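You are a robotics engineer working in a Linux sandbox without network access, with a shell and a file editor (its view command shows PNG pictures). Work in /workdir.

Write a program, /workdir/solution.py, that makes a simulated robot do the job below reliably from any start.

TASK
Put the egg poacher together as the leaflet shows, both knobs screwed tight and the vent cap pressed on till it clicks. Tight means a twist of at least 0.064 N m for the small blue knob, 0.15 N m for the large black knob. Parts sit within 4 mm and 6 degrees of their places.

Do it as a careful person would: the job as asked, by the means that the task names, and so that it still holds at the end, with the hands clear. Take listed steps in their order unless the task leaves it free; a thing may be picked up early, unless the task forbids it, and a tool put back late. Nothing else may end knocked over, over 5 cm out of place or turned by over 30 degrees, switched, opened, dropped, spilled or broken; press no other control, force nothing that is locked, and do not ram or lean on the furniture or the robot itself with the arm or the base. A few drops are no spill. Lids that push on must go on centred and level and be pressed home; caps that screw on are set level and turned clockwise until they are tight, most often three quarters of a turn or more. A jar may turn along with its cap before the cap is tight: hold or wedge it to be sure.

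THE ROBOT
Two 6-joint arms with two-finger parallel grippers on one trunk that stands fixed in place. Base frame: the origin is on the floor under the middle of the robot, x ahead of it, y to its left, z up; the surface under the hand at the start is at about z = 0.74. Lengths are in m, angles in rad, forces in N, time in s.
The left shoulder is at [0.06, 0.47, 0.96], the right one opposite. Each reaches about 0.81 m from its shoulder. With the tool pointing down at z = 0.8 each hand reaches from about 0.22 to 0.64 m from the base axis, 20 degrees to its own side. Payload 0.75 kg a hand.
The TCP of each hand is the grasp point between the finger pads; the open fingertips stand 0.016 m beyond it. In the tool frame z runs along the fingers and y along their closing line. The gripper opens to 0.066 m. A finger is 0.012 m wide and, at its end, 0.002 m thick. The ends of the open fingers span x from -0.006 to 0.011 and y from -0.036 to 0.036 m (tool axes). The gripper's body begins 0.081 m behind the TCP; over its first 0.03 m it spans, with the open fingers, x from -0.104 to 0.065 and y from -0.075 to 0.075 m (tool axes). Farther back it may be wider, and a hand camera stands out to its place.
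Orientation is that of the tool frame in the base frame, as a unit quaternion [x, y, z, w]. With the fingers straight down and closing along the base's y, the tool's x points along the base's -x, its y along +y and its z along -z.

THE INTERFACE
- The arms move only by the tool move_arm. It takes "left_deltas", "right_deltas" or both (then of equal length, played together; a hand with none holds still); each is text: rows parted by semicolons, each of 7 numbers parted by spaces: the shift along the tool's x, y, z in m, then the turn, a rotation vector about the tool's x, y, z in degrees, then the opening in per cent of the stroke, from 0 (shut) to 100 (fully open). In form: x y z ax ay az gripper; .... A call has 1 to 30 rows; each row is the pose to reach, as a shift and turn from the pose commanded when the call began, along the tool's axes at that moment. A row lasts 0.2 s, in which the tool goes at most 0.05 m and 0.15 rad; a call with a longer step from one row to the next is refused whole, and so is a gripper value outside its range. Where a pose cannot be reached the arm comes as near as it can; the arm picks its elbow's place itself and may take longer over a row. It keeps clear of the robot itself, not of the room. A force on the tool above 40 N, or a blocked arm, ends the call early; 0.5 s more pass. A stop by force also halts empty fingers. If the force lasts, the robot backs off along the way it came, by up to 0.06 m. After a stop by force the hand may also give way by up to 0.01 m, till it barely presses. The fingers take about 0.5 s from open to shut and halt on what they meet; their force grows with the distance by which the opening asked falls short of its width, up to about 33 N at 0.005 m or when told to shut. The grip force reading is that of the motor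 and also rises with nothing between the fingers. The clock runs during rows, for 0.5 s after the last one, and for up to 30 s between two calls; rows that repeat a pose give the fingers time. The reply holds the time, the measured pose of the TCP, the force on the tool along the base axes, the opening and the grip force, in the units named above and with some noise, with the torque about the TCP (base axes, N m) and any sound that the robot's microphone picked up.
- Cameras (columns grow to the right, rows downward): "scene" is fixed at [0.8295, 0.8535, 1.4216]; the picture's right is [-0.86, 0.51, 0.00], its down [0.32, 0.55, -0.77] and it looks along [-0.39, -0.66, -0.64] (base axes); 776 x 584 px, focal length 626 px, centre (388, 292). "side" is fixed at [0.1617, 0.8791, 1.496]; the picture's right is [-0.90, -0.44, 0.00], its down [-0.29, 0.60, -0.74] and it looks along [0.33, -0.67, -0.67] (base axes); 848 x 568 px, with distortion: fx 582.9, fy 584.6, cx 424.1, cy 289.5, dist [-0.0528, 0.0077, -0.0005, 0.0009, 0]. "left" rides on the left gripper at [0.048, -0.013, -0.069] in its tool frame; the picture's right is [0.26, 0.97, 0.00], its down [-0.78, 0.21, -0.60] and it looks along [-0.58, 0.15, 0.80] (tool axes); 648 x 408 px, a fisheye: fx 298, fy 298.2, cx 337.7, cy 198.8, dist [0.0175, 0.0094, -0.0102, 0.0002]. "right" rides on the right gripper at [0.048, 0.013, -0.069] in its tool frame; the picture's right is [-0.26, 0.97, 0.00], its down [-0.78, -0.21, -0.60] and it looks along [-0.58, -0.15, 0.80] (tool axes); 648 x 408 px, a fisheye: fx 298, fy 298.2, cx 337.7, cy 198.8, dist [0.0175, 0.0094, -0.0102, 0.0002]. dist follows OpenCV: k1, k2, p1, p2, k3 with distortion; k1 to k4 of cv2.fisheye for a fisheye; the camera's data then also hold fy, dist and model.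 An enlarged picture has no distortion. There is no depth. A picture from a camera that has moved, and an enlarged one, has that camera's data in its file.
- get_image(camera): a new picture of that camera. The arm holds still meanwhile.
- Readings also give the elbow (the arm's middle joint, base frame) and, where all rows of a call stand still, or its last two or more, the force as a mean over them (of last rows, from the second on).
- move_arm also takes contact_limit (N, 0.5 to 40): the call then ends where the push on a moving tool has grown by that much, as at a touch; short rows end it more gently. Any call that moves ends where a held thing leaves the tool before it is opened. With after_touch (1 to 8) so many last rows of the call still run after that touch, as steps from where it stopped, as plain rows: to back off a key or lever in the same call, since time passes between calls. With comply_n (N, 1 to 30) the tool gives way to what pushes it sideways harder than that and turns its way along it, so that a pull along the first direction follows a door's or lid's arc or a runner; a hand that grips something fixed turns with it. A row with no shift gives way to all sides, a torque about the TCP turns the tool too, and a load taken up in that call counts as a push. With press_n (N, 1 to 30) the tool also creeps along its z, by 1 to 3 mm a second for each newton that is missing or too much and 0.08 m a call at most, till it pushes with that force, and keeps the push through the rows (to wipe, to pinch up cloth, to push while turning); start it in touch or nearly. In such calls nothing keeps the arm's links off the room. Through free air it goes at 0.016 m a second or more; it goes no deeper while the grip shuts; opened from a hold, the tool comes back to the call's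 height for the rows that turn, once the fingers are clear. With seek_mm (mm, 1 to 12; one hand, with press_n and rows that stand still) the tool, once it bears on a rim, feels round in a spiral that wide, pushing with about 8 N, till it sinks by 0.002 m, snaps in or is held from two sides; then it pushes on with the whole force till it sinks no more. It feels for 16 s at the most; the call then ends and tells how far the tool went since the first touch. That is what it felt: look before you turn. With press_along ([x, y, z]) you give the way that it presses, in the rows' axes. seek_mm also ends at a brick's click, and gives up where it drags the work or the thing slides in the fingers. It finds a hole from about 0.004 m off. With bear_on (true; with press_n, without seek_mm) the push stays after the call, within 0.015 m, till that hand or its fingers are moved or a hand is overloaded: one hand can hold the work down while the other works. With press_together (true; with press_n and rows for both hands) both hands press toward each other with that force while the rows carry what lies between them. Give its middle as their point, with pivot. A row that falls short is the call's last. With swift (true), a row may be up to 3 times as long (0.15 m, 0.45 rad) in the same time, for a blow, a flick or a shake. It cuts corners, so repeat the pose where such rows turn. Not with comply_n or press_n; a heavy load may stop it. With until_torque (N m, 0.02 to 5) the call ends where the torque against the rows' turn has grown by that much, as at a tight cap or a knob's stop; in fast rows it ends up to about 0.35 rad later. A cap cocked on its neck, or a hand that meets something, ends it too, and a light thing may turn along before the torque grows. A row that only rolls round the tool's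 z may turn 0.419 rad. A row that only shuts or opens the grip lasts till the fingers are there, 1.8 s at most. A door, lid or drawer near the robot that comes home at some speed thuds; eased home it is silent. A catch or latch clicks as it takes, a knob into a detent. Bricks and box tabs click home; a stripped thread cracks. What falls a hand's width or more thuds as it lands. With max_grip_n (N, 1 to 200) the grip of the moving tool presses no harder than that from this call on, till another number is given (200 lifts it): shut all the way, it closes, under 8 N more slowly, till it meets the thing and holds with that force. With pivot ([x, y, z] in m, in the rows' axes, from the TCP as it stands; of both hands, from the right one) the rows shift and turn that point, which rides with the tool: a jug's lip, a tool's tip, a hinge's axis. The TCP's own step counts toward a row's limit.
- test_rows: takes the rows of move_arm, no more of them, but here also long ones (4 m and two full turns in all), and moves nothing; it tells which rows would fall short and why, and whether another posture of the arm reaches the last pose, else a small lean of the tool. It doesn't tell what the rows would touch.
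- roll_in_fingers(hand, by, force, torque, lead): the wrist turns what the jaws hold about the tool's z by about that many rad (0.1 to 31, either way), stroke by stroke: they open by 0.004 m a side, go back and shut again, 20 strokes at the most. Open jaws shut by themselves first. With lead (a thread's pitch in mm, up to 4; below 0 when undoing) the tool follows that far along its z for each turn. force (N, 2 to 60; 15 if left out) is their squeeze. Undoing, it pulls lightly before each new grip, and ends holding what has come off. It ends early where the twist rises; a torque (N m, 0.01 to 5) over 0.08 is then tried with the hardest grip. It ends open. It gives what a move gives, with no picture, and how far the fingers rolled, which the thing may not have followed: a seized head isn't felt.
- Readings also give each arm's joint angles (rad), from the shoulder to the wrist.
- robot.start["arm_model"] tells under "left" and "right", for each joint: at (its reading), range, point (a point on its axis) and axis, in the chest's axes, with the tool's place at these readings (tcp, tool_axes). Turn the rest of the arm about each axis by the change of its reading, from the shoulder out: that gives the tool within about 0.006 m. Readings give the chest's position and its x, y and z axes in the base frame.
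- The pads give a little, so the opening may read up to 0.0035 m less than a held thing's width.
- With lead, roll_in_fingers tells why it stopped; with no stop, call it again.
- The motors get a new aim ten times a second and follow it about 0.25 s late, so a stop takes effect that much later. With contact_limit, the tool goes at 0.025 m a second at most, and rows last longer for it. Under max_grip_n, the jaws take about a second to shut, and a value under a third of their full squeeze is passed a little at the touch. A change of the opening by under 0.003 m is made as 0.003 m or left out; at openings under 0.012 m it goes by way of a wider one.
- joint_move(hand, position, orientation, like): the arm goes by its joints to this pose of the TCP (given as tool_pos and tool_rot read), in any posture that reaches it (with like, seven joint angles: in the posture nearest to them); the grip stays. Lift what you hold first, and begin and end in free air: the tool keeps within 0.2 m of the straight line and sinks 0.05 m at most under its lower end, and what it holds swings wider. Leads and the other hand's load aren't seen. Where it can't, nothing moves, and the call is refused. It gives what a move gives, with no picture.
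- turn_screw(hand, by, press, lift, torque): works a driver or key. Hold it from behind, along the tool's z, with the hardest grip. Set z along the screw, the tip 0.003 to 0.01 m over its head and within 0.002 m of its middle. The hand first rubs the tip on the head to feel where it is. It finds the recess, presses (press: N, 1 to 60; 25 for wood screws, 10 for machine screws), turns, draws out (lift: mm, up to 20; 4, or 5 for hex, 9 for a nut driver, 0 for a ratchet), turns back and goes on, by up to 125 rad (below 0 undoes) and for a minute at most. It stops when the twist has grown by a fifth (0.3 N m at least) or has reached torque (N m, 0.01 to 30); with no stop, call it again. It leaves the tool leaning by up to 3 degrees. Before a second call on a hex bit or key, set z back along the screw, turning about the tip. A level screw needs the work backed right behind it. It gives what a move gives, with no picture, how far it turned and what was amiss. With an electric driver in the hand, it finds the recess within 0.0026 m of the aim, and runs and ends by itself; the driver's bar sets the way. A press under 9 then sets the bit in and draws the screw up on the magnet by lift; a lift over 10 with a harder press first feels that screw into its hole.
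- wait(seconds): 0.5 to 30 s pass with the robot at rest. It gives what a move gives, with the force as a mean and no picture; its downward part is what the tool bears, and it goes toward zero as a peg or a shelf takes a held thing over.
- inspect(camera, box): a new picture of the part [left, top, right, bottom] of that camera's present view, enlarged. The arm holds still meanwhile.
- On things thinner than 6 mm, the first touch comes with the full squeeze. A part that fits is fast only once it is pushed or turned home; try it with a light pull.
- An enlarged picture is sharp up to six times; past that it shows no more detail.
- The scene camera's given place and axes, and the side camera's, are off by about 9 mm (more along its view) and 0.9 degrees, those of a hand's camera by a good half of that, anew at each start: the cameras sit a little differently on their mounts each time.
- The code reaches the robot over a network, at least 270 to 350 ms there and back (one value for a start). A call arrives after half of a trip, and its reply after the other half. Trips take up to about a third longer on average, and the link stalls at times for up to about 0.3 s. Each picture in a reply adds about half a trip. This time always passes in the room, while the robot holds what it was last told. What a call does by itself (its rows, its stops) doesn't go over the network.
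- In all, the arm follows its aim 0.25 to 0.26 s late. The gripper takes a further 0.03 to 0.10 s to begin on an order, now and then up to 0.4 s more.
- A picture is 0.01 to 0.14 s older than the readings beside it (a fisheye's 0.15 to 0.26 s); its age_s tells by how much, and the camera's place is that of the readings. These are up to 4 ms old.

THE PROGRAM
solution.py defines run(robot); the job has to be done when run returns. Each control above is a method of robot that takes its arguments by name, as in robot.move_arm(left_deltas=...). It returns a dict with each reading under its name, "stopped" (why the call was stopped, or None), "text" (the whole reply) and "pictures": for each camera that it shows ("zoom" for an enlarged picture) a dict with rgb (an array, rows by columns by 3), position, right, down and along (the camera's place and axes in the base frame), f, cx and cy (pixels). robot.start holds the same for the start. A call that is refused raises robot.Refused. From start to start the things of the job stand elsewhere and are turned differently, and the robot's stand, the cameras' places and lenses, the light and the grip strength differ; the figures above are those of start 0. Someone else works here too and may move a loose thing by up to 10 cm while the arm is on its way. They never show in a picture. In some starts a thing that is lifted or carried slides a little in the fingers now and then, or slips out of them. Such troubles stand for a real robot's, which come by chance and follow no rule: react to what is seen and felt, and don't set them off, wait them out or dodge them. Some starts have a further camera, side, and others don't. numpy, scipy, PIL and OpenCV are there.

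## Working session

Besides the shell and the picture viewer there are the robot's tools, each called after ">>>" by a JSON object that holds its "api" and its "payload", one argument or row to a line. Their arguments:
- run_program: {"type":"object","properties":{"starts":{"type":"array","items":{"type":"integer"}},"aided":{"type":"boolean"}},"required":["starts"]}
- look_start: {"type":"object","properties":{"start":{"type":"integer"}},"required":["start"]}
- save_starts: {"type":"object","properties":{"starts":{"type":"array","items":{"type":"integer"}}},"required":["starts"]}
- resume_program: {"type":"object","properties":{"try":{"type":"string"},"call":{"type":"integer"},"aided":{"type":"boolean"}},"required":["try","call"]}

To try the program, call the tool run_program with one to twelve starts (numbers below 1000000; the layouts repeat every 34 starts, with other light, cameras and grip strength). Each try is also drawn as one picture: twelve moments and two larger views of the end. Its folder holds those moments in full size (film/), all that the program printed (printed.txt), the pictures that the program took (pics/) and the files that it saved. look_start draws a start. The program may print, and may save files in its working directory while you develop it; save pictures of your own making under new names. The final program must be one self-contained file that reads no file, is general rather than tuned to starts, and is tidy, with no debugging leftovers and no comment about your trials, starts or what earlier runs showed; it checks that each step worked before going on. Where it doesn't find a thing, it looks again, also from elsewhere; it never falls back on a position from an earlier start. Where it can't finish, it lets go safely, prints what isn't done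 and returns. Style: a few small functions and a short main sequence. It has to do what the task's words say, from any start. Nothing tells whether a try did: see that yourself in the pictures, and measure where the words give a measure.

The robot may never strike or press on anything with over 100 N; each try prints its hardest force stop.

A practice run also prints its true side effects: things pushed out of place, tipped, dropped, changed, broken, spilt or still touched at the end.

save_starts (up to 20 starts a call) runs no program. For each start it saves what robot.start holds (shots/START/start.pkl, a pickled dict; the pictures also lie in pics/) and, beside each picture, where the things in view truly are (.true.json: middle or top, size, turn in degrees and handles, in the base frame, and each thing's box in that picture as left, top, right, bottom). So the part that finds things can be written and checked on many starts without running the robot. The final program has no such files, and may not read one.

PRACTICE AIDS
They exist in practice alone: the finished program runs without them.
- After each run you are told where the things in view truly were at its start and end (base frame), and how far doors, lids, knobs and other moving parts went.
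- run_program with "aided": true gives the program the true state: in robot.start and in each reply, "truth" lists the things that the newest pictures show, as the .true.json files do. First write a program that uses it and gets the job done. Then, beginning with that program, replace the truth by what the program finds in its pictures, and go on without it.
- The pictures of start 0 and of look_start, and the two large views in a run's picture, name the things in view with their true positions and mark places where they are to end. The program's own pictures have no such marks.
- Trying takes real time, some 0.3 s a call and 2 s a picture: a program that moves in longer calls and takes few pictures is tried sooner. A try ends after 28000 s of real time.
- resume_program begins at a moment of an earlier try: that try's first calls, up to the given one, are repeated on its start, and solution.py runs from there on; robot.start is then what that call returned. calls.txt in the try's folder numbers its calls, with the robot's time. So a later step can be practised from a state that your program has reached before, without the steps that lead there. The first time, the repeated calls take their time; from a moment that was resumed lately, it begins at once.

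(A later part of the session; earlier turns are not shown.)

```bash
cd /workdir; wc src/*.py; cat src/a_head.py src/b_vision.py
```

```text
  146   676  4607 src/a_head.py
  345  2485 18042 src/b_vision.py
  326  1999 16704 src/c_arm.py
  297  1604 12510 src/d_bench.py
  265  1775 12551 src/e_handling.py
  419  2105 16462 src/f_task.py
   18    61   596 src/g_run.py
 1816 10705 81472 total
"""Assemble the egg poacher as its leaflet shows.

The pan is drawn to where both hands can work upright. Every part is found and
steered by the hand cameras, which calibrate the arms on the large round parts.
Lengths are in m, except in the part tables, which are in mm.
"""
from dataclasses import dataclass

import cv2
import numpy as np
from scipy.ndimage import gaussian_filter1d, maximum_filter1d
from scipy.spatial import ConvexHull
from scipy.spatial.transform import Rotation

MM, DEG = 0.001, np.pi / 180
TABLE = 0.74
AREA = np.array([[0.17, -0.85], [0.83, 0.85]])
UP = np.array([0.0, 0.0, 1.0])
DOWN = np.diag([-1.0, 1.0, -1.0])
STROKE = 0.066

# Contrasts across an outline: weights of the steps in red, green and blue, and of the step's size.
METAL, RIM, BOSS, PALE = (1.6, 0, -1, 0), (1.6, 0, -1.6, 0), (3, -6, 3, 0.4), (0.1, 0.3, 0.7, 0)
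DARK, BLACK = (-0.33, -0.33, -0.33, 0), (0.6, -0.3, -1.2, 0)
YELLOW, RED, BLUE = (0.6, 0.2, -0.8, 0), (0.9, -0.5, -0.4, 0), (-1.3, 0, 1.3, 0)


@dataclass(frozen=True, eq=False)
class Part:
    """A round part: rings of (radius, height), a colour contrast that marks it, and details.

    Holes and discs are (x, y, radius, low, high, colour); lobes make an outline rough.
    """
    name: str
    rings: tuple
    colour: tuple
    height: float
    count: int = 1
    holes: tuple = ()
    discs: tuple = ()
    period: float = 0
    rough: float = 0

    @property
    def radius(self):
        return max(r for r, _ in self.rings) * MM

    @property
    def waist(self):
        return np.mean([z for r, z in self.rings if r * MM == self.radius]) * MM


CUP_HOLES = tuple((56 * np.cos(a), 56 * np.sin(a), 32, 0, 2.5, METAL) for a in np.arange(45, 360, 90) * DEG)
LID_BOSSES = ((0, 0, 7, 54, 54, BOSS), (56, 0, 10, 48.5, 48.5, BOSS))
PAN = Part("pan", ((104, 62),), RIM, 62, period=360 * DEG)
CARRIER = Part("carrier", ((98, 1), (98, 2.5)), METAL, 22.5, holes=CUP_HOLES, period=90 * DEG)
LID = Part("lid", ((104, 10.5),), RIM, 62, discs=LID_BOSSES, period=360 * DEG)
CUP = Part("cup", ((17, 0), (25, 8), (35, 26), (35, 29)), YELLOW, 49, count=4,
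           holes=((0, 0, 28.4, 29, 29, PALE),), period=360 * DEG)
COLLAR = Part("collar", ((25, 0), (25, 7.3), (24.3, 8)), BLACK, 8)
BLUE_KNOB = Part("blue knob", ((8.5, 0), (11.6, 7), (11.6, 18.7), (9.8, 21)), BLUE, 21, rough=0.7)
BLACK_KNOB = Part("black knob", ((11, 0), (17.1, 14), (17.1, 26.5), (14.9, 29)), BLACK, 29, rough=0.8)
CAP = Part("vent cap", ((9, 0), (9, 15), (6.8, 16.8)), RED, 17)
VENT = Part("vent", ((10, 42.5), (10, 48.5)), BOSS, 56.5, discs=((0, 0, 10, 48.5, 48.5, BOSS),), rough=0.7)
LARGE = (PAN, CARRIER, LID)
SMALL = (CUP, COLLAR, BLUE_KNOB, BLACK_KNOB, CAP)
TIPPY = (BLUE_KNOB, BLACK_KNOB, CAP)


class Failure(Exception):
    """A step that could not be done."""


# ---------------------------------------------------------------- geometry

def rot(vector):
    return cv2.Rodrigues(np.asarray(vector, float))[0]


def rotvec(matrix):
    return Rotation.from_matrix(matrix).as_rotvec()


def frame(position, axes=np.eye(3)):
    pose = np.eye(4)
    pose[:3, :3], pose[:3, 3] = axes, position
    return pose


def upright(xy, z, yaw=0.0):
    return frame([xy[0], xy[1], z], rot(yaw * UP))


def resting(part, xy, yaw, tilt):
    """The pose of a part on the table with its waist over `xy` and its axis tilted toward `yaw`."""
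    lowest = min(z * np.cos(tilt) - r * np.sin(tilt) for r, z in part.rings) * MM
    return frame(np.r_[xy, TABLE - lowest] - heading(yaw) * np.sin(tilt) * part.waist, rot(yaw * UP) @ rot([0, tilt, 0]))


def lifted(pose, height):
    return frame(pose[:3, 3] + height * UP, pose[:3, :3])


def backed(pose, distance):
    return pose @ frame(-distance * UP)


def inverse(pose):
    return frame(-pose[:3, :3].T @ pose[:3, 3], pose[:3, :3].T)


def apply(pose, points):
    return points @ pose[:3, :3].T + pose[:3, 3]


def nudged(pose, twist):
    return frame(pose[:3, 3] + twist[:3], rot(twist[3:]) @ pose[:3, :3])


def twist_between(pose, goal):
    return np.r_[goal[:3, 3] - pose[:3, 3], rotvec(goal[:3, :3] @ pose[:3, :3].T)]


def shift_matrix(lever):
    """Maps a twist to the same motion about a point that lies `lever` away."""
    matrix = np.eye(6)
    matrix[:3, 3:] = np.cross(lever, np.eye(3))
    return matrix


def heading(angle):
    return np.stack([np.cos(angle), np.sin(angle), 0 * angle], -1)


def bearing(vector):
    return np.arctan2(vector[1], vector[0])


def wrap(angle, period=2 * np.pi):
    return (angle + period / 2) % period - period / 2


def norm(vector):
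    return np.linalg.norm(vector, axis=-1)


# ---------------------------------------------------------------- vision

YAWS = np.arange(0, 360, 3) * DEG


class View:
    """A hand-camera picture with its colours scaled so that the table is white."""

    def __init__(self, picture, white):
        self.lens = picture
        self.rgb = cv2.GaussianBlur(picture["rgb"].astype(np.float32), (0, 0), 0.8) / white
        self.free = (cv2.blur(picture["rgb"], (5, 5)).max(2) > 8).astype(np.uint8)
        self.free = cv2.erode(self.free, np.ones((7, 7)), borderValue=0)
        self.camera = np.eye(4)
        self.spread = np.zeros((6, 6))

    def pixels(self, points):
        lens, ray = self.lens, apply(inverse(self.camera), points)
        off_axis = np.hypot(ray[..., 0], ray[..., 1]) + 1e-12
        angle = np.minimum(np.arctan2(off_axis, ray[..., 2]), 1.5)
        scale = angle * np.polyval([*lens["dist"][::-1], 1], angle ** 2) / off_axis
        return ray[..., :2] * scale[..., None] * [lens["f"], lens["fy"]] + [lens["cx"] - 0.5, lens["cy"] - 0.5]

    def sample(self, pixels, image=None):
        image = self.rgb if image is None else image
        return cv2.remap(image, pixels.astype(np.float32), None, cv2.INTER_LINEAR)

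    def colours(self, points):
        """The colours at a table of points, and which of them show."""
        pixels = self.pixels(points)
        return self.sample(pixels), self.sample(pixels, self.free)

    def hide_part(self, part, pose):
        around = heading(np.arange(0, 360, 15) * DEG)
        rings = (*part.rings, (part.rings[-1][0], part.height))
        self.hide(apply(pose, np.vstack([r * around + z * UP for r, z in rings]) * MM))

    def hide(self, points, margin=5):
        """Ignore the part of the picture that the hull of these points covers."""
        hull = cv2.convexHull(self.pixels(points).round().astype(np.int32))
        cv2.fillConvexPoly(self.free, hull, 0)
        cv2.polylines(self.free, [hull], True, 0, 2 * margin)


def circle_edges(rings, colour, eye, count, centre=(0, 0), hole=False):
    """Points, tangents and colours of the silhouette of stacked rings; the part lies to their left."""
    rings, centre = np.array(rings) * MM, np.r_[centre, 0] * MM
    out = heading(np.linspace(0, 2 * np.pi, count, endpoint=False))
    scale = eye[2] / (eye[2] - rings[:, 1])
    support = (rings[:, 0] + (out @ (centre - eye))[:, None]) * scale
    ring = rings[support.argmin(1) if hole else support.argmax(1)]
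    points = centre + out * ring[:, :1] + UP * ring[:, 1:]
    return points, np.cross(UP, out) * (-1 if hole else 1), np.tile(colour, (count, 1))


def hull_edges(rings, colour, eye, count):
    """The same for stacked rings that are seen from the side or from below."""
    points = np.vstack([r * heading(YAWS[::2]) + z * UP for r, z in rings]) * MM
    back, across = eye / norm(eye), np.linalg.svd(eye[None])[2][1]
    flat = (points - eye) @ np.c_[across, np.cross(back, across)] / ((eye - points) @ back)[:, None]
    corners = ConvexHull(flat).vertices
    corners = np.r_[corners, corners[0]]
    length = np.r_[0, np.cumsum(norm(np.diff(flat[corners], axis=0)))]
    border = np.transpose([np.interp(np.linspace(0, length[-1], 2 * count + 1), length, axis) for axis in points[corners].T])
    tangents = np.diff(border[::2], axis=0)
    return border[1::2], tangents / norm(tangents)[:, None], np.tile(colour, (count, 1))


def outline(part, view, pose, rings=True, details=True):
    """A part's edges as this view sees them, in the part's frame."""
    eye = apply(inverse(pose), view.camera[:3, 3])
    colour = DARK if part.colour is BLACK and pose[2, 3] > TABLE + 0.04 else part.colour
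    silhouette = hull_edges if part in TIPPY and eye[2] < 0.5 * norm(eye) else circle_edges
    edges = [silhouette(part.rings, colour, eye, 120 if part in LARGE else 48)] * rings
    for x, y, r, low, high, colour in (part.holes + part.discs) * details:
        edges.append(circle_edges(((r, low), (r, high)), colour, eye, 28, (x, y), bool(part.holes)))
    return [np.vstack(column) for column in zip(*edges)]


def edge_profiles(view, edges, pose, reach, grain=1.0):
    """Contrast across each edge point at offsets up to `reach` grains of so many px, and the offsets' Jacobian."""
    points, tangents = apply(pose, edges[0]), edges[1] @ pose[:3, :3].T
    at = view.pixels(points)
    along = view.pixels(points + 1e-5 * tangents) - at
    along /= norm(along)[:, None] + 1e-12
    normal = along[:, ::-1] * [-1, 1]
    slope = np.stack([((view.pixels(points + 1e-5 * axis) - at) * normal).sum(1) for axis in np.eye(3)], 1) / 1e-5
    jacobian = np.hstack([slope, np.cross(points - pose[:3, 3], slope)]) / grain
    line = at[:, None] + grain * np.arange(-reach - 1.5, reach + 1.6, 0.5)[:, None] * normal[:, None]
    rgb = np.mean([view.sample(line + grain * side * along[:, None]) for side in (-1.5, 0, 1.5)], 0)
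    step = rgb[:, :-6] - rgb[:, 6:]
    contrast = (np.dstack([step, norm(step)]) * edges[2][:, None]).sum(2)
    free = view.sample(line, view.free)[:, 3:-3] > 0
    return contrast * free, jacobian, free[:, 2 * reach]


def search_twist(contrast, jacobian, start, spread, rng):
    """The twist within the prior that puts the most edge points on a contrast."""
    reach = contrast.shape[1] // 2
    evidence = np.clip(contrast / 0.2, 0, 1)
    weight, rows = np.linalg.inv(spread), np.arange(len(jacobian))
    scatter = np.linalg.inv(weight + jacobian.T @ jacobian / len(rows) * (4 / reach) ** 2)
    best = np.zeros(6)
    for blur in reach * np.array([0.2, 0.14, 0.1, 0.07, 0.05, 0.03, 0.02]):
        table = gaussian_filter1d(maximum_filter1d(evidence, int(blur) + 1), blur / 2 + 0.5)
        table[:, [0, -1]] = 0
        trials = best + rng.standard_normal((600, 6)) @ np.linalg.cholesky(scatter).T
        column = np.clip(np.rint(2 * trials @ jacobian.T) + reach, 0, 2 * reach).astype(int)
        score = table[rows, column].sum(1) - ((trials + start) @ weight * (trials + start)).sum(1) / 2
        elite = trials[np.argsort(score)[-20:]]
        best, scatter = elite[-8:].mean(0), np.cov(elite.T) + 0.15 * scatter
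    return best


@dataclass
class Fit:
    """Where a part was seen, how surely, and the share of its outline that showed and matched."""
    pose: np.ndarray
    spread: np.ndarray
    shown: float
    match: float
    distance: float

    @property
    def xy(self):
        return self.pose[:2, 3]

    @property
    def yaw(self):
        return bearing(self.pose[:, 0])

    @property
    def quality(self):
        return self.match ** 2 * self.shown * 0.25 / max(self.distance, 0.25)


def fit_edges(view, model, guess, spread, reach, rough=0.0):
    """Fit model(pose) -> edges, which are true within `rough`, to the picture from a guess with this covariance."""
    pose, rng = guess, np.random.default_rng(0)
    grain = max(1, rough * view.lens["f"] / norm(guess[:3, 3] - view.camera[:3, 3]))
    reach = max(4, int(reach / grain))
    while reach > 3:
        contrast, jacobian, _ = edge_profiles(view, model(pose), pose, reach, grain)
        pose = nudged(pose, search_twist(contrast, jacobian, twist_between(guess, pose), spread, rng))
        reach //= 3
    weight, offsets = np.linalg.inv(spread), np.arange(-3, 3.1, 0.5)
    for softness in (1.5, 1.0, 0.7, 0.6):
        contrast, jacobian, shown = edge_profiles(view, model(pose), pose, 3, grain)
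        peak = contrast[:, 1:-1].argmax(1) + 1
        before, top, after = (contrast[np.arange(len(peak)), peak + k] for k in (-1, 0, 1))
        miss = offsets[peak] + (after - before) / (4 * (2 * top - before - after) + 1e-9)
        found = (top > 0.05) & (top >= after) & (top >= before) & (before * after > 0)
        miss = np.where(found, miss, 0)
        trust = found * np.clip(top / 0.15, 0, 1) / (1 + (miss / softness) ** 2) ** 2
        normal = jacobian.T * trust @ jacobian + weight
        pull = jacobian.T @ (trust * miss) - weight @ twist_between(guess, pose)
        pose = nudged(pose, np.linalg.solve(normal, pull))
    match = (trust * shown).sum() / (shown.sum() + 1e-9)
    return Fit(pose, np.linalg.inv(normal), shown.mean(), match, norm(pose[:3, 3] - view.camera[:3, 3]))


def fit_part(view, part, guess, slack, details=True):
    """Fit a part that stands level within about `slack` of the guess."""
    shift = shift_matrix(guess[:3, 3] - view.camera[:3, 3])
    spread = shift @ view.spread @ shift.T + np.diag([slack, slack, MM, 0.004, 0.004, 0.1]) ** 2
    blur = 2.5 * np.sqrt(slack ** 2 + spread[2, 2] / 2) * view.lens["f"] / norm(guess[:3, 3] - view.camera[:3, 3])
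    return fit_edges(view, lambda pose: outline(part, view, pose, True, details), guess, spread, min(blur, 30), part.rough * MM)


def likeness(part, rgb):
    """How much each colour looks like the part (0 to 1)."""
    red, green, blue = np.moveaxis(np.log(rgb + 0.03), -1, 0)
    warmth, tint, light = red - blue, green - (red + blue) / 2, rgb.mean(-1)
    metal = ((warmth + 0.02) / 0.08, (0.02 - tint) / 0.015)
    black = ((0.85 - light) / 0.3 + np.maximum(warmth, 0) / 0.2, (0.8 - abs(warmth)) / 0.3)
    tests = {
        PAN: metal, CARRIER: metal, COLLAR: black, BLACK_KNOB: black,
        CUP: ((green - blue) / 0.5, (warmth - 0.3) / 0.5),
        CAP: ((red - green - 0.1) / 0.5, -tint / 0.15),
        BLUE_KNOB: ((-warmth - 0.2) / 0.25, (light - 0.15) / 0.1),
        LID: ((tint + 0.012) / 0.02, (0.17 - abs(warmth - 0.18)) / 0.04)}
    return np.clip(np.minimum(*tests[part]), 0, 1)


def candidates(view, part, box, height):
    """Places in the box that a ring of the part's contrast surrounds."""
    cell = min(part.radius / 4, 4 * MM)
    span = int(1.5 * part.radius / cell)
    axes = [np.arange(low - span * cell, high + (span + 1) * cell, cell) for low, high in box.T]
    grid = np.stack(np.broadcast_arrays(*np.ix_(*axes), height + part.waist), -1)
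    pixels = view.pixels(grid)
    level = view.rgb @ np.float32(METAL[:3]) * 4 if part in LARGE else likeness(part, view.rgb)
    slope = np.array(np.gradient(cv2.GaussianBlur(view.sample(pixels, level), (0, 0), 0.8)))
    slope *= cv2.erode(view.sample(pixels, view.free), np.ones((3, 3))) / (np.hypot(*slope) + 0.12)
    offset = np.mgrid[-span:span + 1, -span:span + 1] * cell
    ring = np.exp(-((np.hypot(*offset) - part.radius) / (1.4 * cell)) ** 2)
    score = sum(cv2.filter2D(slope[k], -1, -offset[k] / part.radius * ring / ring.sum()) for k in (0, 1))
    score, grid = score[span:-span, span:-span], grid[span:-span, span:-span]
    peaks = (score == cv2.dilate(score, np.ones((span, span)))) & (score > 0.12) & (norm(grid - view.camera[:3, 3]) < 0.6)
    return grid[peaks][np.argsort(-score[peaks])][:part.count + 2, :2]


def filling(view, part, pose):
    """How well the colours inside the outline suit the part."""
    shares = (0.2, 0.93) if part is CARRIER else (0.5, 0.7)
    points = np.multiply.outer(shares, heading(np.arange(0, 360, 15) * DEG)) * part.radius + UP * part.waist
    rgb, free = view.colours(apply(pose, points))
    return (likeness(part, rgb) * free).sum() / (free.sum() + 1)


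def spun(points):
    """The points at each of the trial yaws."""
    return np.array([points @ rot(-yaw * UP) for yaw in YAWS])


def detail_votes(view, part, origin):
    """For each yaw, how well the part's holes or discs lie on contrasts."""
    points, tangents, colours = outline(part, view, frame(origin), rings=False)
    edges = np.vstack(spun(points)), np.vstack(spun(tangents)), np.tile(colours, (len(YAWS), 1))
    contrast, _, shown = edge_profiles(view, edges, frame(origin), 2)
    evidence = np.where(shown, np.clip(contrast.max(1) / 0.2, 0, 1) - 0.3, 0).reshape(len(YAWS), -1)
    return (evidence - np.median(evidence, 0)).mean(1) * 2


def handle_votes(view, origin):
    """For each yaw, how much the picture shows a grey bar, less blue than its sides, where the pan's handle would be."""
    axis = origin + spun(np.array([[x, 0, 40] for x in range(130, 240, 8)]) * MM)
    across = np.cross(heading(YAWS)[:, None], view.camera[:3, 3] - axis)
    across /= norm(across)[..., None]
    rgb, free = map(np.array, zip(*(view.colours(axis + offset * MM * across) for offset in (-5, 5, -19, 19))))
    blueness = np.log(rgb + 0.05) @ [-0.9, 0.3, 0.7]
    ridge = np.clip((blueness[2:] - blueness[:2]).min(0) / 0.08, -0.5, 1) - 0.25
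    return (np.where(likeness(CUP, rgb[:2]).max(0) < 0.2, ridge, -0.5) * free.min(0)).mean(1)


def tab_votes(view, origin):
    """For each yaw, how well the picture suits a cup's tab there: steps at its sides, yellow beyond the flange."""
    eye = view.camera[:3, 3] - origin

    def on_flange(spots):
        local = spun(np.array(spots) * MM)
        return eye + (local - eye) * (eye[2] - 29 * MM) / (eye[2] - local[..., 2:])

    profile = [(31.5, z) for z in range(30, 47, 4)] + [(30.5, 48), (32.5, 48)]
    sides = on_flange([[x, y, z] for y in (-9, 9) for x, z in profile])
    turn = max(norm(eye) / 6.3, 0.048) * UP
    (one, one_free), (other, other_free) = (view.colours(origin + sides @ rot(side * turn)) for side in (-1, 1))
    steps = np.clip(norm(one - other) / (0.075 * norm(one + other) + 0.02), 0, 1) - 0.25
    face = on_flange([[31.5, y, z] for y in np.arange(-7.5, 8, 2.5) for z in (39, 44, 48)])
    rgb, free = view.colours(origin + face)
    yellow = (norm(face[..., :2]) > 36.5 * MM) * (likeness(CUP, rgb) - 0.5)
    return (steps * one_free * other_free).mean(1) + (yellow * free).mean(1)


def vent_votes(view, origin):
    """For each yaw, how well the picture suits the lid's vent there: an even disc unlike the glass and its stub."""
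    middle = origin + spun(np.array([[56, 0, 48.5]]) * MM)
    around = heading(np.arange(0, 360, 22.5) * DEG)
    stub = np.vstack([1.5 * around[::4] + z * UP for z in (1, 4, 7)])
    disc, disc_free = view.colours(middle + 7.5 * MM * around)
    own = np.median(disc, 1, keepdims=True)

    def unlike(spots, usual):
        rgb, free = view.colours(middle + spots * MM)
        difference = norm((rgb - own) @ np.array([[0.2, -1.5, 1.2], [0.2, 3, 0], [0.2, -1.5, -1.2]]))
        return ((np.clip(difference / 0.15, 0, 1) - usual) * free).mean(1)

    glassy = np.clip(np.log(own[:, 0] + 0.03) @ [-0.5, 1, -0.5] / 0.03, -0.3, 1)
    votes = unlike(12.5 * around, 0.5) - unlike(7.5 * around, 0.2) + 0.6 * unlike(stub, 0.5) - (1 + glassy) / 2
    return maximum_filter1d((votes + detail_votes(view, LID, origin)) * disc_free.mean(1), 3, mode="wrap").clip(-0.1)


def yaw_votes(view, part, origin):
    if part is CARRIER:
        return detail_votes(view, part, origin)
    return {CUP: tab_votes, LID: vent_votes, PAN: handle_votes}[part](view, origin)


def elected(votes):
    """The yaw that the votes point to."""
    smooth = gaussian_filter1d(votes, 1.5, mode="wrap")
    near = abs(wrap(YAWS - YAWS[smooth.argmax()])) < 20 * DEG
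    floor = 0.6 * smooth.max() + 0.4 * smooth[near].min()
    return bearing(near * np.maximum(smooth - floor, 0) @ heading(YAWS))


def end_vote(view, part, pose):
    """How well the end that faces the camera suits the pose (-1 to 1): the foot has a bore, the top has none."""
    eye = apply(inverse(pose), view.camera[:3, 3])
    points = np.multiply.outer((1.5, 6.3), heading(YAWS[::10])) + UP * (part.height if eye[2] > 0 else 0)
    inner, outer = view.colours(apply(pose, points * MM))[0].mean((1, 2)) + 0.02
    return np.clip(abs(np.log(outer / inner)) / 0.15 - 1, -1, 1) * np.clip(-3 * eye[2] / norm(eye), -1, 1)


def find(view, part, box=AREA, height=TABLE, bare=True):
    """Well-matching fits of the part standing inside the box, best first. A bare part shows its own colour."""
    fits = []
    for xy in candidates(view, part, box, height):
        if bare and filling(view, part, upright(xy, height)) < 0.2:
            continue
        fit = fit_part(view, part, upright(xy, height), 8 * MM if part in LARGE else 4 * MM, part in SMALL)
        if part in (CARRIER, LID):
            yaw = elected(yaw_votes(view, part, fit.pose[:3, 3]))
            fit = fit_part(view, part, upright(fit.xy, height, yaw), 3 * MM)
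        fresh = all(norm(fit.xy - other.xy) > part.radius for other in fits)
        if fresh and fit.match > 0.25 and fit.shown > 0.45 and (not bare or filling(view, part, fit.pose) + fit.match / 3 > 0.45):
            fits.append(fit)
    return sorted(fits, key=lambda fit: -fit.match)


def find_large(view):
    """The pan, carrier and lid as far as this view shows them clearly."""
    found = {}
    fits = [(part, fit) for part in LARGE for fit in find(view, part)[:1] if fit.match > 0.4]
    for part, fit in sorted(fits, key=lambda pair: -pair[1].match):
        if all(norm(fit.xy - other.xy) > 0.16 for other in found.values()):
            found[part] = fit
    return found


def bare_table(view, points):
    """Which of these points show the table's own colour."""
    rgb, free = view.colours(points)
    red, green, blue = np.moveaxis(np.log(rgb + 0.03), -1, 0)
    return (abs(red - blue + 0.04) < 0.15) & (abs(green - (red + blue) / 2) < 0.04) & (green > -0.7) & (free > 0)


def finger_corners(opening, side, length):
    """A finger's cross-section at this distance behind its tip, in the tool frame."""
    tip = np.array([[-1.4, 0, 15.8], [8.4, 0, 15.8], [8.4, 1.9, 15.8], [-1.4, 1.9, 15.8]]) * MM
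    taper = np.array([[-0.35, 0.093, -1], [0.2, 0.093, -1], [0.203, 0.425, -1], [-0.2, 0.425, -1]])
    return (tip + length * taper + [0, opening / 2, 0]) * [1, side, 1]


def finger_edges(opening):
    """The fingers' silhouette as the hand camera sees it."""
    points, tangents = [], []
    for side in (-1, 1):
        tip, root = finger_corners(opening, side, 0), finger_corners(opening, side, 0.03)
        for start, end, count in ((root[0], tip[0], 14), (tip[0], tip[1], 8), (tip[2], root[2], 14)):
            points.append(np.linspace(start, end, count + 4)[2:-2])
            tangents.append(np.tile(side * (start - end) / norm(end - start), (count, 1)))
    return np.vstack(points), np.vstack(tangents), np.tile(DARK, (len(np.vstack(points)), 1))
```

```bash
cd /workdir; cat src/c_arm.py
```

```text
# ---------------------------------------------------------------- arms

JOINTS = [0, 1, 3, 4, 5, 6]
ROLL = 2.85
STIFFNESS = np.array([250, 250, 250, 100, 145, 25])
HOLD = np.array([0, -15, -4, 0, 0, 0]) * 1e-3  # the command's lead over the joints at the start and after a stop
ERROR_SIZE = np.array([15, 25, 35, 50, 50, 40, 0.7, 0.3, 0.5, 6, 6, 6, 2, 2, 3]) * 1e-3


class Arm:
    """One arm with its hand camera.

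    `error` holds what the readings don't tell: six joint offsets, the camera's
    offset on its mount and a shift of the base. Poses are true poses throughout.
    """

    def __init__(self, robot, name):
        self.robot, self.name, start = robot, name, robot.start
        model, picture = start["arm_model"][name], start["pictures"][name]
        self.zero, self.limits = np.array(model["at"])[JOINTS], np.array(model["range"])[JOINTS]
        self.pivots = np.array(model["point"])[JOINTS] + start["chest position"]
        self.axes = np.array(model["axis"])[JOINTS]
        self.axes /= norm(self.axes)[:, None]
        self.shoulder = self.pivots[1]
        self.rest = frame(np.add(model["tcp"], start["chest position"]), rot(rotvec(np.transpose(model["tool_axes"]))))
        self.stated_mount = self.mount = inverse(self.rest) @ camera_pose(picture)
        self.q, self.command, self.sag = self.zero.copy(), self.zero + HOLD, np.zeros(6)
        self.reading, self.asked, self.heard = start, STROKE, ""
        self.load, self.held = None, np.eye(4)
        self.clockwise = np.eye(6)[5] * np.sign(self.axes[5] @ self.rest[:3, 2])
        self.white = table_colour(picture["rgb"])
        self.error, self.sightings, self.landmarks, self.mount_match = np.zeros(15), [], {}, 0
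        at_tool = np.c_[self.chain(self.q)[1][:3], np.zeros((3, 9))] / (6 * MM)
        self.prior = np.diag(ERROR_SIZE ** -2.0) + at_tool.T @ at_tool
        self.error_spread = np.linalg.inv(self.prior)
        self.calibrate_mount(picture)

    def read(self, key):
        return np.array(self.reading[f"{self.name}_{key}"])

    # -- kinematics

    def chain(self, q):
        """The tool pose and its Jacobian at these joint angles."""
        motion, axes, pivots = np.eye(4), [], []
        for axis, pivot, angle in zip(self.axes, self.pivots, q - self.zero):
            axes.append(motion[:3, :3] @ axis)
            pivots.append(apply(motion, pivot))
            turn = rot(axis * angle)
            motion = motion @ frame(pivot - turn @ pivot, turn)
        pose = motion @ self.rest
        return pose, np.hstack([np.cross(axes, pose[:3, 3] - pivots), axes]).T

    def true_chain(self, q):
        pose, jacobian = self.chain(q + self.error[:6])
        pose[:3, 3] += self.error[12:]
        return pose, jacobian

    @property
    def tool(self):
        return self.true_chain(self.q)[0]

    def reach(self, q):
        return norm(self.chain(q)[0][:2, 3] - self.shoulder[:2])

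    def play(self, q):
        """How far each joint's command can go to and fro before friction lets the joint follow."""
        return np.array([4, 82 * self.reach(q), 16, 5, 8, 8]) * 1e-3

    def holding(self, q):
        """The command that bears the arm's weight at these joint angles, in the middle of the play."""
        return q + np.array([0, -40 * self.reach(q), -8, 0, 0, 0]) * 1e-3 + self.sag

    def solve(self, goal, q=None, spare=0.2):
        """Joint angles for a tool pose, or None where it is out of reach with so much bend to spare."""
        if norm(backed(goal, 0.2)[:3, 3] - self.shoulder) > 0.62:
            return None
        if q is None:
            swing = -bearing(goal[:3, 3] - self.shoulder)
            q = np.array([swing, 0.7, 1.3, 0, 1.1, wrap(swing + bearing(-goal[:3, 0]))])
        for _ in range(20):
            pose, jacobian = self.true_chain(q)
            miss = twist_between(pose, goal)
            if abs(miss).max() < 1e-5:
                q = np.r_[q[:5], np.clip(wrap(q[5]), -3, 3)]
                inside = (q > self.limits[:, 0] + 0.03) & (q < self.limits[:, 1] - 0.03)
                return q if inside.all() and q[2] > 0.1 + spare and q[4] > 0.05 + spare / 2 else None
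            step = np.linalg.solve(jacobian.T @ jacobian + 1e-7 * np.eye(6), jacobian.T @ miss)
            q = q + step * min(1, 0.4 / abs(step).max())
        return None

    def solve_all(self, goals):
        """Joint angles for all these poses, or None unless there is room for corrections at each."""
        joints = []
        for goal in goals:
            joints.append(self.solve(goal))
            if joints[-1] is None or abs(joints[-1][5]) > ROLL:
                return None
        return np.array(joints)

    def must_solve(self, goal, q=None):
        q = self.solve(goal, q, spare=0)
        if q is None:
            raise Failure(f"a pose is out of the {self.name} arm's reach")
        return q

    def leaning(self, point, yaw, lean):
        """The tool pose at a point: camera looking toward `yaw`, fingers leaning away from the shoulder."""
        across = np.cross(heading(bearing(point - self.shoulder)), UP)
        return frame(point, rot(across * lean) @ rot(yaw * UP) @ DOWN)

    def reaching(self, point, yaw):
        """The most upright reachable pose at a point."""
        for lean in np.arange(0, 55, 3) * DEG:
            pose = self.leaning(point, yaw, lean)
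            if self.solve(pose) is not None:
                return pose
        raise Failure(f"a place is out of the {self.name} arm's reach")

    # -- motion

    def send(self, commands, opening=None, **options):
        """Play joint commands as rows and take in the reply."""
        self.asked = self.asked if opening is None else opening
        origin = inverse(self.chain(self.command)[0])
        poses = [origin @ self.chain(command)[0] for command in commands]
        rows = [np.r_[pose[:3, 3], rotvec(pose[:3, :3]) / DEG, 100 * self.asked / STROKE] for pose in poses]
        steps = np.array([twist_between(a, b) for a, b in zip([np.eye(4)] + poses, poses)])
        if norm(steps[:, :3]).max() > 0.048 or norm(steps[:, 3:]).max() > 0.145:
            options["swift"] = True
        options[f"{self.name}_deltas"] = ";".join(" ".join(f"{value:.5f}" for value in row) for row in rows)
        try:
            reply = self.robot.move_arm(**options)
        except self.robot.Refused as refusal:
            raise Failure(f"a move was refused ({refusal})") from refusal
        self.command = commands[-1].copy()
        self.take_in(reply)

    def take_in(self, reply):
        self.reading, self.heard = reply, self.heard + reply.get("heard", "")
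        q = self.read("joint angles")[JOINTS]
        pose, jacobian = self.chain(q)
        gain = np.linalg.solve(jacobian[:3] @ jacobian[:3].T + 0.03 * np.eye(3), jacobian[:3]).T
        self.q = q + gain @ (self.read("tool_pos") - pose[:3, 3])
        if reply["stopped"] or "out of reach" in reply["text"]:
            self.command = self.q + HOLD

    def follow(self, path, opening=None, learn=0.03):
        """Run a joint path, leading each joint by its play; correct the sag by up to `learn` from the result."""
        for first in range(0, len(path), 30):
            rows = path[first:first + 30]
            half, before, commands = self.play(rows[-1]) / 2, self.q, []
            lead = np.clip(self.command - self.holding(self.q), -half, half)
            for previous, q in zip([self.q] + rows, rows):
                lead = np.where(abs(q - previous) > 3e-4, np.sign(q - previous) * half, lead)
                commands.append(self.holding(q) + lead)
            self.send(commands, opening)
            if self.reading["stopped"]:
                raise Failure(f"the {self.name} arm was stopped: {self.reading['stopped']}")
            lag = self.command - self.holding(self.q)
            sliding = (abs(self.q - before) > 2e-3) & (abs(lead) >= half)
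            self.sag = self.sag + np.clip(lag - np.where(sliding, lead, np.clip(lag, -half, half)), -learn, learn)

    def move(self, *goals, opening=None, speed=1.0):
        """Go through these tool poses in straight lines, more gently with a load."""
        shift, turn = np.multiply((0.032, 0.09) if self.load else (0.045, 0.25), speed)
        path = [self.q]
        for goal in goals:
            start, end = path[-1], self.must_solve(goal)
            origin, jacobian = self.true_chain(start)
            swing = max(abs(end - start).max(), norm(jacobian[3:] @ (end - start)))
            size = max(norm(goal[:3, 3] - origin[:3, 3]) / shift, swing / turn)
            for t in np.linspace(0, 1, int(size + 2.5) + 1)[1:]:
                share = t * t * (2.5 - 1.5 * t) if size > 2 else t * (2 - t)
                q = start + share * (end - start)
                on_line = frame(origin[:3, 3] + share * (goal[:3, 3] - origin[:3, 3]), self.true_chain(q)[0][:3, :3])
                exact = self.solve(on_line, q)
                path.append(q if exact is None else exact)
        self.follow(path[1:], opening)

    def raised(self, pose, height):
        """The pose lifted to this height, and drawn in toward the shoulder if need be."""
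        pose = lifted(pose, max(0, height - pose[2, 3]))
        inward = -heading(bearing(pose[:3, 3] - self.shoulder))
        for distance in np.cumsum(np.arange(30)) * MM:
            drawn = frame(pose[:3, 3] + distance * inward, pose[:3, :3])
            if self.solve(drawn) is not None:
                return drawn
        return pose

    def travel(self, goal, height=TABLE + 0.17, opening=None):
        """Go to a pose by way of a safe height."""
        far = norm(goal[:2, 3] - self.tool[:2, 3]) > 0.01
        ends = [self.raised(pose, height) for pose in (self.tool, goal) if far and pose[2, 3] < height - 0.01]
        self.move(*ends, goal, opening=opening)

    def trim(self, goal, learn=0.005):
        """A short, exact move that leaves elbow and forearm still where they are nearly right."""
        q = self.solve(goal, self.q, spare=0)
        q = self.q.copy() if q is None else q
        still = [j for j in (2, 3) if abs(q[j] - self.q[j]) < 0.016]
        q[still] = self.q[still]
        pose, jacobian = self.true_chain(q)
        slope, miss = jacobian[np.ix_([0, 1, 2, 5], [0, 1, 4, 5])], twist_between(pose, goal)[[0, 1, 2, 5]]
        q[[0, 1, 4, 5]] += np.linalg.solve(slope.T @ slope + 5e-4 * np.eye(4), slope.T @ miss)
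        self.follow([self.q + share * (q - self.q) for share in (0.6, 0.9, 1, 1)], learn=learn)

    def settle(self, goal, tolerance=MM):
        """Trim until the tool is there. If it doesn't get there, what holds it back is not taken for sag."""
        sag = self.sag
        for _ in range(4):
            miss = twist_between(self.tool, goal)
            if norm(miss[:3] * [1, 1, 0.5]) < tolerance and norm(miss[3:]) < 1.5 * DEG:
                return
            (self.trim if norm(miss[:3]) < 0.04 and norm(miss[3:]) < 8 * DEG else self.move)(goal)
        self.sag = (sag + self.sag) / 2

    def grip(self, opening):
        self.send([self.command], opening)
        return float(self.read("opening"))

    def glide(self, change, rows, **options):
        """Change the joint command evenly; True if it ran without a stop."""
        self.send([self.command + change * share for share in np.linspace(0, 1, rows + 1)[1:]], **options)
        return not self.reading["stopped"]

    def roll(self, angle, **options):
        """Turn the hand clockwise by this angle, or as far as it goes; True if it ran without a stop."""
        now = self.q @ self.clockwise
        return self.glide(self.clockwise * (np.clip(now + angle, -ROLL, ROLL) - now), 30, **options)

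    def bear(self, newtons):
        """Make the soft arm press straight down with about this force; with none, its joints rest where they are."""
        push = self.true_chain(self.q)[1][2] * -newtons / STIFFNESS
        push[1] += np.sign(push[1]) * self.play(self.q)[1] / 2
        self.glide(self.holding(self.q) + push - self.command, 2 + int(newtons / 5))

    def stir(self, middle, width):
        """Feel round in a widening spiral about this shift, by waist and wrist alone, and end in its middle."""
        spiral = heading(np.linspace(0, 7 * np.pi, 30))[:, :2] * np.r_[0, np.linspace(0.4, 1, 27), 0.3, 0][:, None] * width
        changes = np.zeros((30, 6))
        changes[:, [0, 4]] = np.linalg.solve(self.true_chain(self.q)[1][:2, [0, 4]], (middle + spiral).T).T
        self.send(self.command + changes + np.sign(np.diff(changes, axis=0, prepend=0)) * self.play(self.q) / 2)

    # -- camera and calibration

    def camera(self, q):
        """The true camera pose and its Jacobian with respect to `error`."""
        tool, jacobian = self.true_chain(q)
        pose = tool @ nudged(np.eye(4), self.error[6:12]) @ self.mount
        at_tool = np.hstack([jacobian, np.kron(np.eye(2), tool[:3, :3]), np.eye(6, 3)])
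        return pose, shift_matrix(pose[:3, 3] - tool[:3, 3]) @ at_tool

    def look(self):
        picture = self.robot.get_image(camera=self.name)["pictures"][self.name]
        if self.mount_match < 0.7 and not self.load:
            self.calibrate_mount(picture)
        return self.view_of(picture)

    def view_of(self, picture):
        pose, jacobian = self.chain(self.q)
        self.q = self.q + np.linalg.solve(jacobian, twist_between(pose, camera_pose(picture) @ inverse(self.stated_mount)))
        view = View(picture, self.white)
        view.q, view.opening = self.q, float(self.read("opening"))
        self.place_view(view)
        for side in (-1, 1):
            corners = [finger_corners(view.opening, side, length) for length in (*np.arange(0, 0.09, 0.01), 0.11)]
            view.hide(apply(self.tool, np.vstack(corners)), 3)
        return view

    def place_view(self, view):
        view.camera, jacobian = self.camera(view.q)
        view.spread = jacobian @ self.error_spread @ jacobian.T + np.diag([MM] * 3 + [0.004] * 3) ** 2

    def calibrate_mount(self, picture):
        """Find the camera's true place on the hand from the fingers' silhouette."""
        guess = inverse(self.stated_mount)
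        shift = shift_matrix(guess[:3, 3])
        spread = shift @ np.diag([3.5 * MM, 3.5 * MM, 7 * MM, 0.008, 0.008, 0.008]) ** 2 @ shift.T
        edges = finger_edges(float(self.read("opening")))
        fit = fit_edges(View(picture, self.white), lambda _: edges, guess, spread, 45)
        if fit.match > self.mount_match:
            self.mount, self.mount_match = inverse(fit.pose), fit.match

    def note(self, view, fit, landmark, height):
        """Keep the sighting of a level part at a known height."""
        spread = fit.spread[:5, :5] * 4 + np.diag([1.2 * MM, 1.2 * MM, 0.8 * MM, 0.004, 0.004]) ** 2
        self.sightings.append((view.q, inverse(view.camera) @ fit.pose, np.linalg.inv(spread), landmark, height))

    def calibrate(self):
        """Estimate `error` anew from all the sightings."""
        places = {}
        for _ in range(6):
            terms = []
            for q, seen, weight, mark, z in self.sightings:
                camera, jacobian = self.camera(q)
                pose = camera @ seen
                miss = np.r_[pose[:3, 3] - [*places.setdefault(mark, pose[:2, 3]), z], np.cross(UP, pose[:3, 2])[:2]]
                terms.append((mark, miss, (shift_matrix(pose[:3, 3] - camera[:3, 3]) @ jacobian)[:5], weight))
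            marks = list(places)
            normal = np.eye(15 + 2 * len(marks))
            normal[:15, :15] = self.prior
            pull = np.r_[-self.prior @ self.error, np.zeros(2 * len(marks))]
            for mark, miss, jacobian, weight in terms:
                full = np.c_[jacobian, -np.kron([other == mark for other in marks], np.eye(5, 2))]
                weight = weight / (1 + miss @ weight @ miss / 15)
                normal += full.T @ weight @ full
                pull -= full.T @ weight @ miss
            step = np.linalg.solve(normal, pull)
            self.error = self.error + step[:15]
            places = {mark: places[mark] + shift for mark, shift in zip(marks, step[15:].reshape(-1, 2))}
        self.error_spread, self.landmarks = np.linalg.inv(normal)[:15, :15], places


def camera_pose(picture):
    return frame(picture["position"], rot(rotvec(np.transpose([picture[key] for key in ("right", "down", "along")]))))


def table_colour(rgb):
    colours = cv2.blur(rgb, (5, 5))[::4, ::4].reshape(-1, 3).astype(np.float32) + 1
    warmth = np.log(colours[:, 0] / colours[:, 2])
    bluish = (warmth < np.percentile(warmth, 25)) & (colours[:, 1] > 60)
    near = abs(warmth - np.median(warmth[bluish]) - 0.02) < 0.07
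    return np.median(colours[near & (colours[:, 1] > 60)], 0)
```

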